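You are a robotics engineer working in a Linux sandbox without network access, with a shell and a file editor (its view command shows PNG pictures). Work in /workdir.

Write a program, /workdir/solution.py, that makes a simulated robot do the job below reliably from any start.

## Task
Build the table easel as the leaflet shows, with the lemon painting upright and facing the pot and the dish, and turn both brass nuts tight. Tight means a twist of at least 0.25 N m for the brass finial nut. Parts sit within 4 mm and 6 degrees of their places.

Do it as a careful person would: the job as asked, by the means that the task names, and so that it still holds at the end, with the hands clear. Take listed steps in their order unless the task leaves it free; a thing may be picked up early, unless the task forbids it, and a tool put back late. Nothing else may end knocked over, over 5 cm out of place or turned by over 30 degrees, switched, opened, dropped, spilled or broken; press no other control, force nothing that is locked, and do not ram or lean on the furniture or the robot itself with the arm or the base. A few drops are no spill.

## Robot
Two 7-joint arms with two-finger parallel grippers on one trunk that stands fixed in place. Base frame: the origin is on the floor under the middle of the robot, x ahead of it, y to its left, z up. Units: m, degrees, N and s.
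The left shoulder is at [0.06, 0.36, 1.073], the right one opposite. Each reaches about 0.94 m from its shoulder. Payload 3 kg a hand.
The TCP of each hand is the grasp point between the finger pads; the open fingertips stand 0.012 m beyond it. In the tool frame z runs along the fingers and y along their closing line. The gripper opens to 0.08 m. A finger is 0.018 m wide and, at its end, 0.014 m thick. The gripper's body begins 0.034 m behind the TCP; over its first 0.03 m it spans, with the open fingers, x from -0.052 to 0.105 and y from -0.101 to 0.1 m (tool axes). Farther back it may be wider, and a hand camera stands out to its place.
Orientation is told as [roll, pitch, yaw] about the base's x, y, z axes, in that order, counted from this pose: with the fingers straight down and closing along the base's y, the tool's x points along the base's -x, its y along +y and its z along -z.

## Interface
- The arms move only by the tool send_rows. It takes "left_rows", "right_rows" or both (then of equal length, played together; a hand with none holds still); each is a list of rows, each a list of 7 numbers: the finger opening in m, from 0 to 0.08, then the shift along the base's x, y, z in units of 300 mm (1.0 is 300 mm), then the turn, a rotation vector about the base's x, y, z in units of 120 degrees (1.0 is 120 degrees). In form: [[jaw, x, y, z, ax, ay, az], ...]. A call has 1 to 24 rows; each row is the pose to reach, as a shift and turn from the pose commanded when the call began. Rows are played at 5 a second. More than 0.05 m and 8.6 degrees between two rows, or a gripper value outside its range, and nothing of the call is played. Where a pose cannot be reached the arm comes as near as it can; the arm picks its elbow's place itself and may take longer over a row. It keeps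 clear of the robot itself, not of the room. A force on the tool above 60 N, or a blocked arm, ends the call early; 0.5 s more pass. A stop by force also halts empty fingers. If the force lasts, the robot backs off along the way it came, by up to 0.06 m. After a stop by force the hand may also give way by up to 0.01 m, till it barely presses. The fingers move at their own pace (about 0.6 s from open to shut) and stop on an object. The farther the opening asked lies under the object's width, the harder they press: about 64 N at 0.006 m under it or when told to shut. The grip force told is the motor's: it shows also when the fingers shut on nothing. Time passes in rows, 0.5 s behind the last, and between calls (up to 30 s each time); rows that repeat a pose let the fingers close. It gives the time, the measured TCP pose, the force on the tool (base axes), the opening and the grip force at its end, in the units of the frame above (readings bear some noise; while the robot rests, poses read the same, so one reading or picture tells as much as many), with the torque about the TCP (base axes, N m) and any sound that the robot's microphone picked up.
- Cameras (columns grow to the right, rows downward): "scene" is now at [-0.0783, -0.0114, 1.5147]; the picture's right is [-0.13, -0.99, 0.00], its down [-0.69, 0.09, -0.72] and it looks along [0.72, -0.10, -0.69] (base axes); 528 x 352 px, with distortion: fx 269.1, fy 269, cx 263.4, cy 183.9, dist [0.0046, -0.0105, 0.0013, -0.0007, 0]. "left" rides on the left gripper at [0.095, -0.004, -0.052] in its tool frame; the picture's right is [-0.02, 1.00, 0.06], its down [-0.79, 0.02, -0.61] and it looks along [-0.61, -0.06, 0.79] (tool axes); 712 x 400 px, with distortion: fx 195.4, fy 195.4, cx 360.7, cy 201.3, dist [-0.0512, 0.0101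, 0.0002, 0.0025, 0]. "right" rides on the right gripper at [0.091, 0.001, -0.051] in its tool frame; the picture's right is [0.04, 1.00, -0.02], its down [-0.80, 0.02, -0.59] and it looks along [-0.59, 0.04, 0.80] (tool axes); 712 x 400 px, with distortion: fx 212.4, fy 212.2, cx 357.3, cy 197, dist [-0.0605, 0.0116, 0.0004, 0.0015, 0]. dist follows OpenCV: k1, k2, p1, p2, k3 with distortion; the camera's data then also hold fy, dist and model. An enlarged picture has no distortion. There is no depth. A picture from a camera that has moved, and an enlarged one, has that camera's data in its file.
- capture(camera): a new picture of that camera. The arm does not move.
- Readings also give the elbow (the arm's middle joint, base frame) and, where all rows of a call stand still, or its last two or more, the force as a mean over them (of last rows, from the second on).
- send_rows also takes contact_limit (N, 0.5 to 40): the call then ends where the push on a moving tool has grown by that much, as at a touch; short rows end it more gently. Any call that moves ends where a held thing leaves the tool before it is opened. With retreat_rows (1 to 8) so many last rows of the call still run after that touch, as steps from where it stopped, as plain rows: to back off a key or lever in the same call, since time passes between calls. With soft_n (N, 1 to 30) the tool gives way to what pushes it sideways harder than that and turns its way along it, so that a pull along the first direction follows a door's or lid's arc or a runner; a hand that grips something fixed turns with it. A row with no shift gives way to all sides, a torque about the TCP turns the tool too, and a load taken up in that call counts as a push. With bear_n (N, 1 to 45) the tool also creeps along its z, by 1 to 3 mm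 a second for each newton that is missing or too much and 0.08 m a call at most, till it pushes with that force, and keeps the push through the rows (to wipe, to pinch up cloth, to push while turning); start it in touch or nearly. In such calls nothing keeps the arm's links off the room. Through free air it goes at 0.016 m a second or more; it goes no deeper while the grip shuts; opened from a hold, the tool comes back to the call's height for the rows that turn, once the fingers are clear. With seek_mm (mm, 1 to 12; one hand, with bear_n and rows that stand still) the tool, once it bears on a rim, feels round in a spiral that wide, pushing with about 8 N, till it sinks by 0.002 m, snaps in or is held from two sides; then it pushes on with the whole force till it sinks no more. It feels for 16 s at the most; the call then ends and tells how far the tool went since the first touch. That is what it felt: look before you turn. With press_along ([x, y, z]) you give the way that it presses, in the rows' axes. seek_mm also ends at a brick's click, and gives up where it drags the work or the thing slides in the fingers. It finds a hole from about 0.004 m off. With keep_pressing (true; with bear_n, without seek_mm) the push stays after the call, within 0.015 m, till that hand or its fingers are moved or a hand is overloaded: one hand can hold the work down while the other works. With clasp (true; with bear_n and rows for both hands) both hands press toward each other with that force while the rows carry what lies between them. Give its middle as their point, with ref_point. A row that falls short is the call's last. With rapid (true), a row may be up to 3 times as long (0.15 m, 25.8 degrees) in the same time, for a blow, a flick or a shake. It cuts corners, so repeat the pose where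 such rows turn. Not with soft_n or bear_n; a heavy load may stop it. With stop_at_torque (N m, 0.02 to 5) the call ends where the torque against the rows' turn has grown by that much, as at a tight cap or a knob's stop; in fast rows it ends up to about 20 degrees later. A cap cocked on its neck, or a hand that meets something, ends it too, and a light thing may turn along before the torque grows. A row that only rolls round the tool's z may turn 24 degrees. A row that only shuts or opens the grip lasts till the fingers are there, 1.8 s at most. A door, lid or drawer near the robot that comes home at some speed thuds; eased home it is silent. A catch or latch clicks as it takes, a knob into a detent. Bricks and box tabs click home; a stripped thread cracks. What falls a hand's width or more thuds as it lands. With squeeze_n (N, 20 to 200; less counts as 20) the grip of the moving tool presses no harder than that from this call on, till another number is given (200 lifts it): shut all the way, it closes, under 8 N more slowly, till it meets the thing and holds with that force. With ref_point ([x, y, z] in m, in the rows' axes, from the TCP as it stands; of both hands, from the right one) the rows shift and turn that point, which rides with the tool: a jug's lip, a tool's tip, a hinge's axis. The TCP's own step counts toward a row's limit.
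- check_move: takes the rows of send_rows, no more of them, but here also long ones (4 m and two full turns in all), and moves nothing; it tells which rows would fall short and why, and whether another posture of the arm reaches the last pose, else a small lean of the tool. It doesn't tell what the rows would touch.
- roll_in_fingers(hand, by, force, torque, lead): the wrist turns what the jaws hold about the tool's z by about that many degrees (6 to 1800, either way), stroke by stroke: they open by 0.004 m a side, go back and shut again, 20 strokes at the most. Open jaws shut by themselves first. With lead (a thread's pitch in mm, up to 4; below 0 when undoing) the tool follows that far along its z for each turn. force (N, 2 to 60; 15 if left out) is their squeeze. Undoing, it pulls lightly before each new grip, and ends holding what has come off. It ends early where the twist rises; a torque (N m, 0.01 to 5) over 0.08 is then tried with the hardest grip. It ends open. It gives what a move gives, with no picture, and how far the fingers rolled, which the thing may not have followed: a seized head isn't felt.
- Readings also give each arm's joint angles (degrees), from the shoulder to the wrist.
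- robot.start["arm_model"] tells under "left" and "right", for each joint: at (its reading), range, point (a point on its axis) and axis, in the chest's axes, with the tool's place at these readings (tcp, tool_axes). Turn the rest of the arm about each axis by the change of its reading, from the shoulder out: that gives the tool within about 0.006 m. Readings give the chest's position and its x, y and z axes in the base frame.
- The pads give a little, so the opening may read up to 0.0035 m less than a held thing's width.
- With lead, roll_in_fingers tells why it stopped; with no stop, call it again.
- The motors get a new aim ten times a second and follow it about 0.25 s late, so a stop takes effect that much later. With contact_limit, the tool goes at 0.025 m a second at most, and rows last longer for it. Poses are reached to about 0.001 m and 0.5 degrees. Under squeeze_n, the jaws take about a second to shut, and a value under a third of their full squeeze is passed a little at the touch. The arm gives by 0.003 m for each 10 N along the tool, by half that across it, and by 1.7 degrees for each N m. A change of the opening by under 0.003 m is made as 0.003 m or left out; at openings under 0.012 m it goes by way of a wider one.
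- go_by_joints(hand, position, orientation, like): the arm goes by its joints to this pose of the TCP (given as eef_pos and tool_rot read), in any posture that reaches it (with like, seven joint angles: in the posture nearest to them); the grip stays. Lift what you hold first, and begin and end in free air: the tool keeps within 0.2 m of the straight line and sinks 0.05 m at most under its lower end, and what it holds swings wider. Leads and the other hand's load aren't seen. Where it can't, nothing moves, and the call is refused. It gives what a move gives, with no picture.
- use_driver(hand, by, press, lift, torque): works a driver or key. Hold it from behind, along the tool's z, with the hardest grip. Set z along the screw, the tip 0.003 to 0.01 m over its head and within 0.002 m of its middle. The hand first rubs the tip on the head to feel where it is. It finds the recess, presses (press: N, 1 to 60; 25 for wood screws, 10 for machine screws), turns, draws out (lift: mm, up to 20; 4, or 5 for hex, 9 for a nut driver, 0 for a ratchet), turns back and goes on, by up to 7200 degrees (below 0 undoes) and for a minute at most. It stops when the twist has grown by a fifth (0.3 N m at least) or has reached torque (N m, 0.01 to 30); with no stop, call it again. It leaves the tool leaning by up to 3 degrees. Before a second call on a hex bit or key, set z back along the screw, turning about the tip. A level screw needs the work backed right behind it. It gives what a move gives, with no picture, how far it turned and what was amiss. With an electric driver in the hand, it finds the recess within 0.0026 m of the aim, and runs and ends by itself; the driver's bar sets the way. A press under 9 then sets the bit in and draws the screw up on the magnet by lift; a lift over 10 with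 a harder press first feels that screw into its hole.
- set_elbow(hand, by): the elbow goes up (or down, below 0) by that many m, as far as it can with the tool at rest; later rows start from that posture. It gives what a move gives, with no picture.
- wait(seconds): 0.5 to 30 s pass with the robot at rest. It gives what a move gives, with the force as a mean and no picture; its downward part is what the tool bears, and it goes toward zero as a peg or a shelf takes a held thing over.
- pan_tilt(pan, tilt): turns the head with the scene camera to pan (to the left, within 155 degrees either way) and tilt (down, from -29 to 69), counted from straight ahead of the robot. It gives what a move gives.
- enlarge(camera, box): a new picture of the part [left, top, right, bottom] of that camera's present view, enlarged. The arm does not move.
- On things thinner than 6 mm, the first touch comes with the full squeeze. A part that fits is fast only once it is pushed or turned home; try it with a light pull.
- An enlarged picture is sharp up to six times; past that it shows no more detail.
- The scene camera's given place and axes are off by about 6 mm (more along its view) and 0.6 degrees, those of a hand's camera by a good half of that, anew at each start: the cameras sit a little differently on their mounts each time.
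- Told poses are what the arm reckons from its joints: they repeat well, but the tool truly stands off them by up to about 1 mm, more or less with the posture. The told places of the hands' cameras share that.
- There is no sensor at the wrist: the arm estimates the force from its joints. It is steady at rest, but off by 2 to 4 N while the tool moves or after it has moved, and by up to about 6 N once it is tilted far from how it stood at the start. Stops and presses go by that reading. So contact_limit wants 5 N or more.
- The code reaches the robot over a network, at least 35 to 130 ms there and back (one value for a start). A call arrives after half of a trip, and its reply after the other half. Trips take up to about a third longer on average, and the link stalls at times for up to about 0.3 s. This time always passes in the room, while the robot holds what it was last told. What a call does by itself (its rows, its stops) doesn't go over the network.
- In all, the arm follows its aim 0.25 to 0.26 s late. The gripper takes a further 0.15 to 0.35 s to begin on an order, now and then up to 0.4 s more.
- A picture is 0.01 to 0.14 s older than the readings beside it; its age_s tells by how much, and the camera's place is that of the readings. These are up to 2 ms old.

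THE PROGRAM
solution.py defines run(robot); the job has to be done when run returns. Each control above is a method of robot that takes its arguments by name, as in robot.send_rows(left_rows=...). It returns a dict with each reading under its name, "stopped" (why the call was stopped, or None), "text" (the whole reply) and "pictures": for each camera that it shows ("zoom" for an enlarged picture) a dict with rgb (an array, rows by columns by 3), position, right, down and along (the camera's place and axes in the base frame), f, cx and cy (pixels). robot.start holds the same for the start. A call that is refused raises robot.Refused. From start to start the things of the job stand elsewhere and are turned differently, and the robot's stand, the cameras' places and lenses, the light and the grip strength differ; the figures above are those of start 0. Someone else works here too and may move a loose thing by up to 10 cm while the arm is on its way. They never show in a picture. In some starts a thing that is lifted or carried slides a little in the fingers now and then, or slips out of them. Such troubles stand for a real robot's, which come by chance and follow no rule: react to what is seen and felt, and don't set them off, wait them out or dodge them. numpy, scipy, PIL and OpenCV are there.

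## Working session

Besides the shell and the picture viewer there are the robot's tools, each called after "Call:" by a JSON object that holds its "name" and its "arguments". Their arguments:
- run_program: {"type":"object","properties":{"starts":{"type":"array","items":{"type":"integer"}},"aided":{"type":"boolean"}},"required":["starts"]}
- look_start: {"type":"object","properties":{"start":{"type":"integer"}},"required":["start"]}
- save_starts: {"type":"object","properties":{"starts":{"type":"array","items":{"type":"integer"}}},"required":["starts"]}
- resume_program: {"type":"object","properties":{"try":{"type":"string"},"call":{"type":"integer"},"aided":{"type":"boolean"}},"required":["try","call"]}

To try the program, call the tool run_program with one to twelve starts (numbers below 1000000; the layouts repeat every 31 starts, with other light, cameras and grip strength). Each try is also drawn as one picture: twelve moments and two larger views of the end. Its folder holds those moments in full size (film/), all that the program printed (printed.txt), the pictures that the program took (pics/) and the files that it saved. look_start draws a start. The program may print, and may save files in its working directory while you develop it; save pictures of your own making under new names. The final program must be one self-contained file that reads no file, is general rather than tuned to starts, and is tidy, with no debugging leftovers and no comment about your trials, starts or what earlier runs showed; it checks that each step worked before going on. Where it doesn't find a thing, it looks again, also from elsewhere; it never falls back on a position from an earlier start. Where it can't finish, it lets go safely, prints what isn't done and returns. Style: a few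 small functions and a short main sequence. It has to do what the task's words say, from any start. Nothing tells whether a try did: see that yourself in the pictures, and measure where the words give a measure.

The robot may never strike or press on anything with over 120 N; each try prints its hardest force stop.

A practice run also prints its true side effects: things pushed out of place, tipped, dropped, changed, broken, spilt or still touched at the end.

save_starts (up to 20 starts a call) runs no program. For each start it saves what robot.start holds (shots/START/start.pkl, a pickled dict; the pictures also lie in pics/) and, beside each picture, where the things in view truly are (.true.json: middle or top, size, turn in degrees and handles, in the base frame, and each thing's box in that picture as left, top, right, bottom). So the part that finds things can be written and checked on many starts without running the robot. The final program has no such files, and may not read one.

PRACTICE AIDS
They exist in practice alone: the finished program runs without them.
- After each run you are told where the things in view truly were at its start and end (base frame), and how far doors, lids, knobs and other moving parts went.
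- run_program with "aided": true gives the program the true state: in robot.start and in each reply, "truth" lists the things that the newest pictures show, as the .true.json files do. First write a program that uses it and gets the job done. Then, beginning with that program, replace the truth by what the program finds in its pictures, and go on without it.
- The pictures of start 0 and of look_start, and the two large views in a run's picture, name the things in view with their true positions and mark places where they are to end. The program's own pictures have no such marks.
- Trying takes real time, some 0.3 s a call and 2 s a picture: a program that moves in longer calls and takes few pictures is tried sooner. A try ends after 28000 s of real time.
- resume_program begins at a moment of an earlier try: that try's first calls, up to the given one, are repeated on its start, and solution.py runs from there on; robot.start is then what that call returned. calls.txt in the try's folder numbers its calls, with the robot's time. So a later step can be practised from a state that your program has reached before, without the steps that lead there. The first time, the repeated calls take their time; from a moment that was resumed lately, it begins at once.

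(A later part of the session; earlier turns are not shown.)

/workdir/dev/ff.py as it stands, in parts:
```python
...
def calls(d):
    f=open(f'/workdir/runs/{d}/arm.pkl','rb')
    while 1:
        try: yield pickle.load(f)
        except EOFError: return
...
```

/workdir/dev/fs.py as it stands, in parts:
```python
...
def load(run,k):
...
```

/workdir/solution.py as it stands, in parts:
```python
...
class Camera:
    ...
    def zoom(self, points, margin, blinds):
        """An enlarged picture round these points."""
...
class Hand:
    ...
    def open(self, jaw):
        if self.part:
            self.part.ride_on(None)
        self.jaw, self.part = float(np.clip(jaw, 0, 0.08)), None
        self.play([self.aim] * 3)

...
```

View /tmp/ends.jpg

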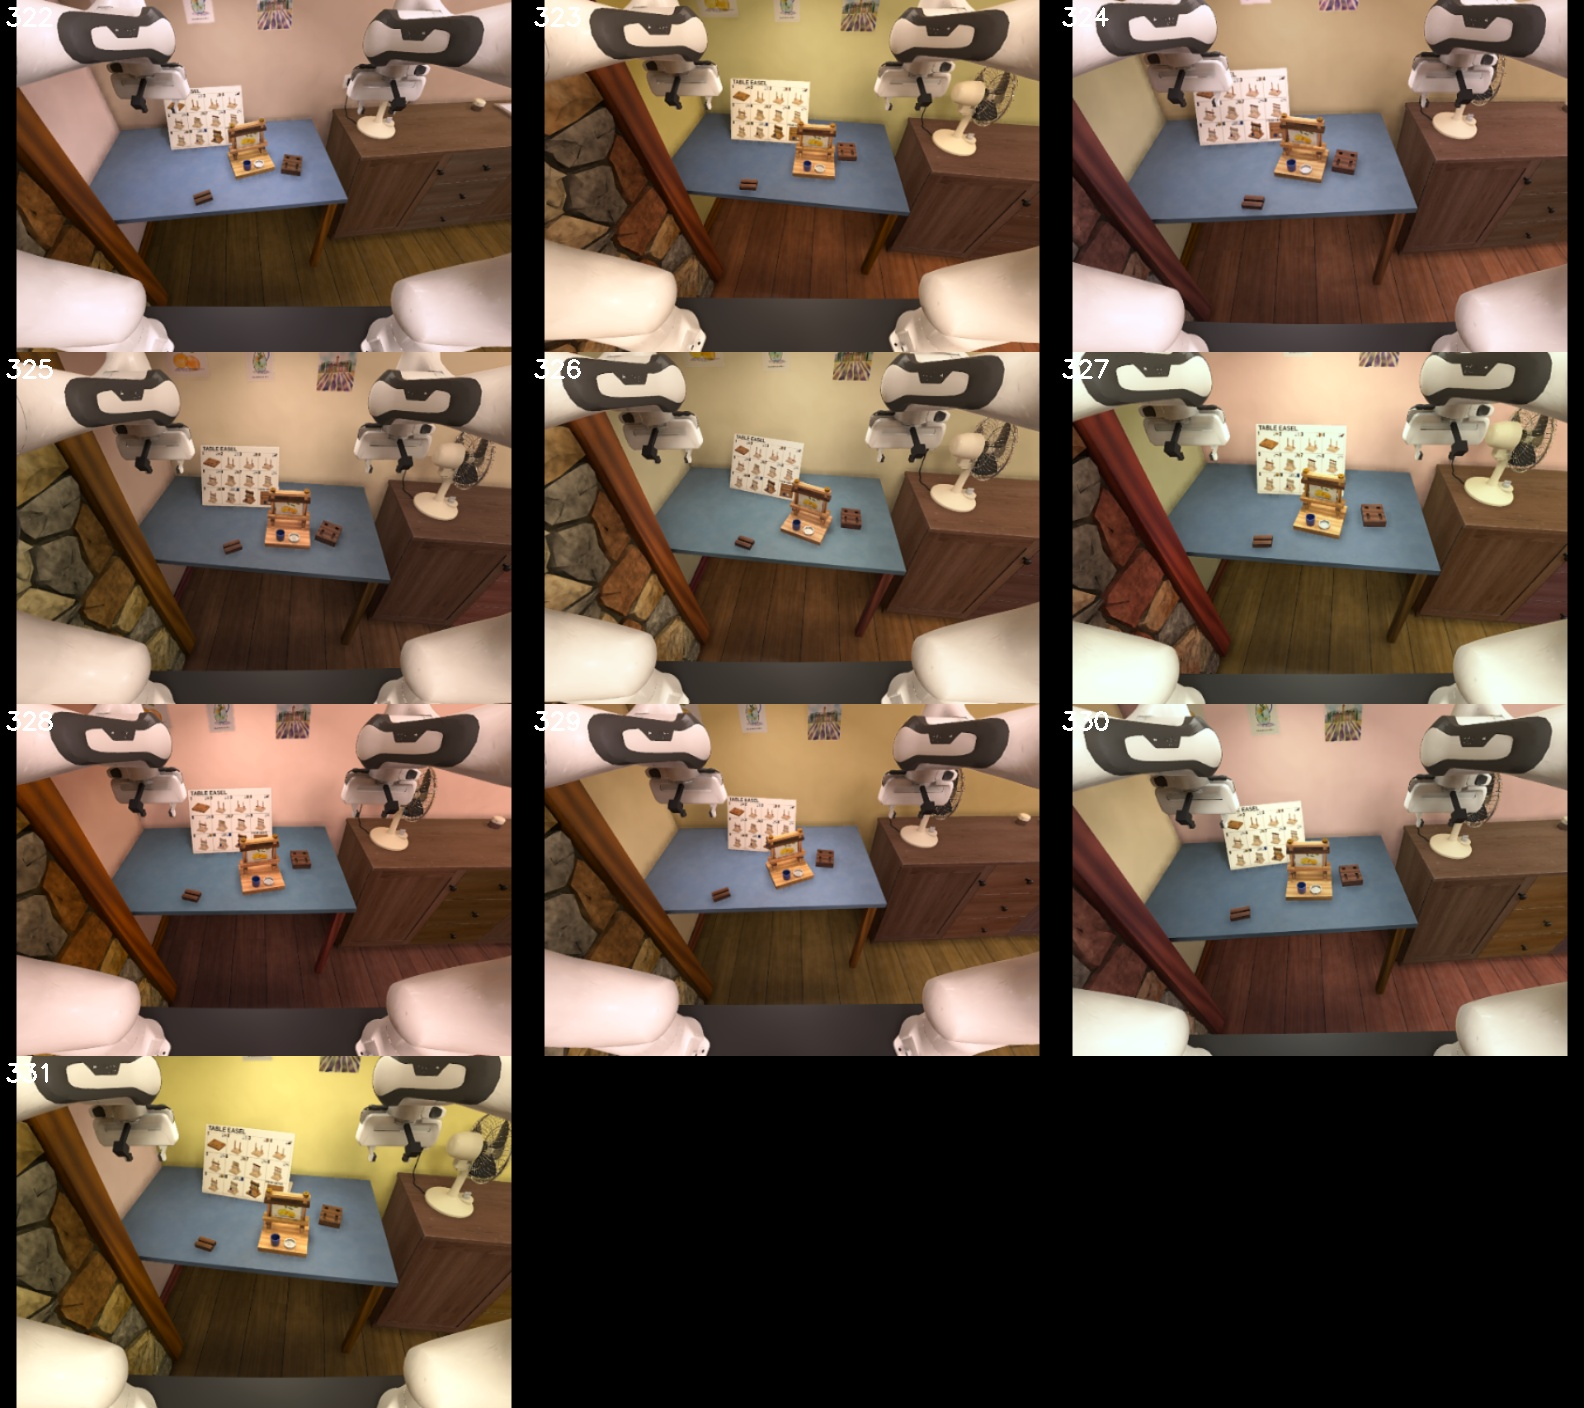

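```bash
cd /workdir/runs; cmp 067_start322/solution.py ../solution.py && echo same; grep -h TIGHT 065_*/log.txt | awk '{printf "%s ",$4}'; echo; python - <<'EOF'
import glob,itertools,os,cv2,numpy as np
ims=[]
for d in sorted(glob.glob('065_*'))+sorted(glob.glob('067_*')):
    L=[l.split() for l in open(d+'/calls.txt')]; L=[l for l in L if l and l[0].isdigit()]
    Z=sorted(glob.glob(d+'/pics/*zoom.png'),key=lambda f:int(os.path.basename(f).split('_')[0])); en=[l[0] for l in L if l[3]=='enlarge']
    out=[]
    for k,g in itertools.groupby(L,lambda l:l[3]):
        g=list(g)
        if k=='enlarge' and len(g)>=6 and int(g[0][0])>45:
            out.append((g[0][0],g[0][1],len(g)))
            if d[:3]=='067':
                i=en.index(g[-6][0]); im=np.hstack([cv2.resize(cv2.imread(Z[i+j]),(528,352)) for j in (0,1)]); cv2.putText(im,d[-3:]+' '+g[0][1],(5,25),0,.8,(255,255,255),2); ims.append(im)
    print(d,out)
if ims: cv2.imwrite('/tmp/s.jpg',np.vstack(ims))
EOF
```

```text
same
0.56 0.56 0.61 0.56 0.61 0.56 0.65 0.56 0.67 0.6 0.67 0.65 0.56 0.63 0.86 0.63 0.74 0.61 
065_start311 [('571', '825.5', 6)]
065_start312 [('1027', '1785.5', 6)]
065_start313 [('712', '1086.2', 6)]
065_start314 [('917', '1632.6', 6)]
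065_start316 [('1066', '1906.0', 6)]
065_start317 [('140', '219.9', 8)]
065_start318 [('375', '512.1', 6)]
065_start319 []
065_start320 []
065_start321 []
067_start322 []
067_start323 []
067_start324 [('809', '1115.8', 6), ('869', '1184.7', 6), ('970', '1478.2', 6), ('1075', '1775.9', 6)]
067_start325 [('569', '760.9', 6)]
067_start326 [('57', '74.1', 6), ('132', '183.0', 12), ('189', '238.9', 6), ('794', '1124.8', 8)]
067_start327 [('789', '1104.6', 6)]
067_start328 [('125', '189.6', 8)]
067_start329 []
067_start330 [('67', '93.5', 6)]
067_start331 [('744', '1046.2', 8)]
```

```bash
cd /workdir/runs; python - <<'EOF'
import glob,os,cv2,json,numpy as np
ims=[]
for d in ['065_start311','065_start313']+sorted(glob.glob('067_*')):
    L=[l.split() for l in open(d+'/calls.txt')]; en=[l for l in L if l and l[0].isdigit() and l[3]=='enlarge']
    Z=sorted(glob.glob(d+'/pics/*zoom.png'),key=lambda f:int(os.path.basename(f).split('_')[0]))
    P=np.array([json.load(open(z[:-4]+'.json'))['position'] for z in Z])
    far=[i for i in range(12,len(Z)-1) if np.linalg.norm(P[i]-P[8])<.005 and np.linalg.norm(P[i+1]-P[8])<.005]
    print(d,[en[i][:2] for i in far])
    head=[i for i in range(len(Z)-1) if P[i,2]>1.45 and P[i+1,2]>1.45]
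    for i in far:
        if d[:3]=='067':
            prev=max(h for h in head if h<i-7)
            im=np.hstack([cv2.resize(cv2.imread(Z[j]),(480,320)) for j in (prev,prev+1,i-6,i-5)]); cv2.putText(im,d[-3:]+' '+en[prev][1]+' > '+en[i-6][1],(5,25),0,.8,(0,0,255),2); ims.append(im)
if ims: cv2.imwrite('/tmp/s.jpg',np.vstack(ims))
EOF
```

```text
065_start311 [['582', '833.0']]
065_start313 [['723', '1094.6']]
067_start322 []
067_start323 []
067_start324 []
067_start325 [['580', '768.0']]
067_start326 []
067_start327 [['800', '1111.7']]
067_start328 []
067_start329 []
067_start330 [['78', '101.2']]
067_start331 []
```

View /tmp/s.jpg

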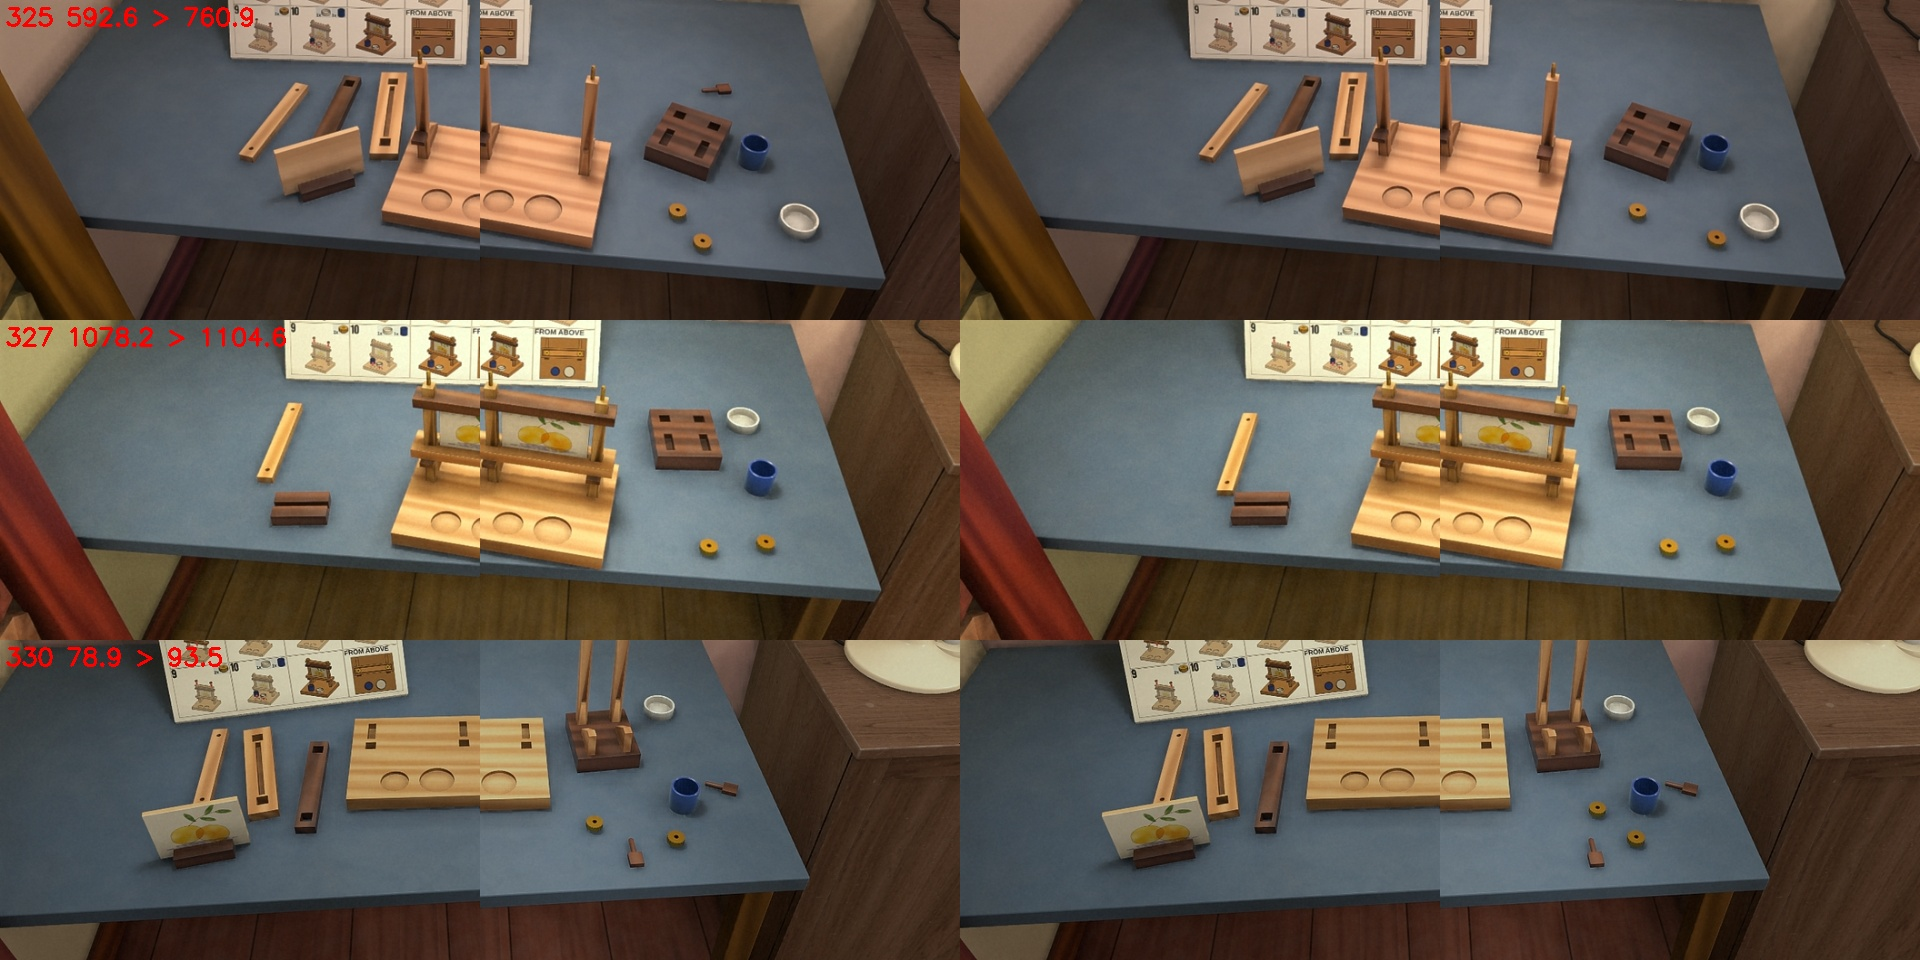

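```bash
cd /workdir/runs; for x in "325 550 570" "327 765 790" "330 50 68"; do set -- $x; echo "## $1"; awk -v a=$2 -v b=$3 '$1>=a&&$1<=b{printf "%s:%s:%s ",$1,$2,substr($4,1,4)}' 067_start$1/calls.txt; echo; done
```

```text
## 325
550:738.2:enla 551:738.2:enla 552:740.7:go_b 553:741.6:go_b 554:743.1:go_b 555:744.5:go_b 556:745.9:go_b 557:746.7:go_b 558:747.5:send 559:749.2:send 560:750.2:send 561:751.4:go_b 562:752.8:go_b 563:754.1:go_b 564:755.5:go_b 565:757.0:go_b 566:758.3:go_b 567:759.1:send 568:760.8:send 569:760.9:enla 570:760.9:enla 
## 327
765:1071.8:go_b 766:1072.5:send 767:1074.6:send 768:1076.0:go_b 769:1077.4:go_b 770:1078.1:send 771:1078.2:enla 772:1078.2:enla 773:1080.0:go_b 774:1081.4:go_b 775:1082.9:go_b 776:1083.6:send 777:1083.7:enla 778:1085.1:send 779:1090.2:send 780:1091.8:send 781:1094.5:send 782:1096.6:go_b 783:1097.8:send 784:1099.1:go_b 785:1100.5:go_b 786:1101.8:go_b 787:1102.6:send 788:1104.5:send 789:1104.6:enla 790:1104.7:enla 
## 330
50:71.0:go_b 51:72.4:go_b 52:74.8:go_b 53:76.0:go_b 54:76.9:send 55:78.7:send 56:78.9:enla 57:79.1:enla 58:82.0:go_b 59:84.1:go_b 60:86.5:go_b 61:87.3:send 62:87.5:enla 63:89.8:go_b 64:91.3:go_b 65:92.5:go_b 66:93.4:send 67:93.5:enla 68:93.7:enla 
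```

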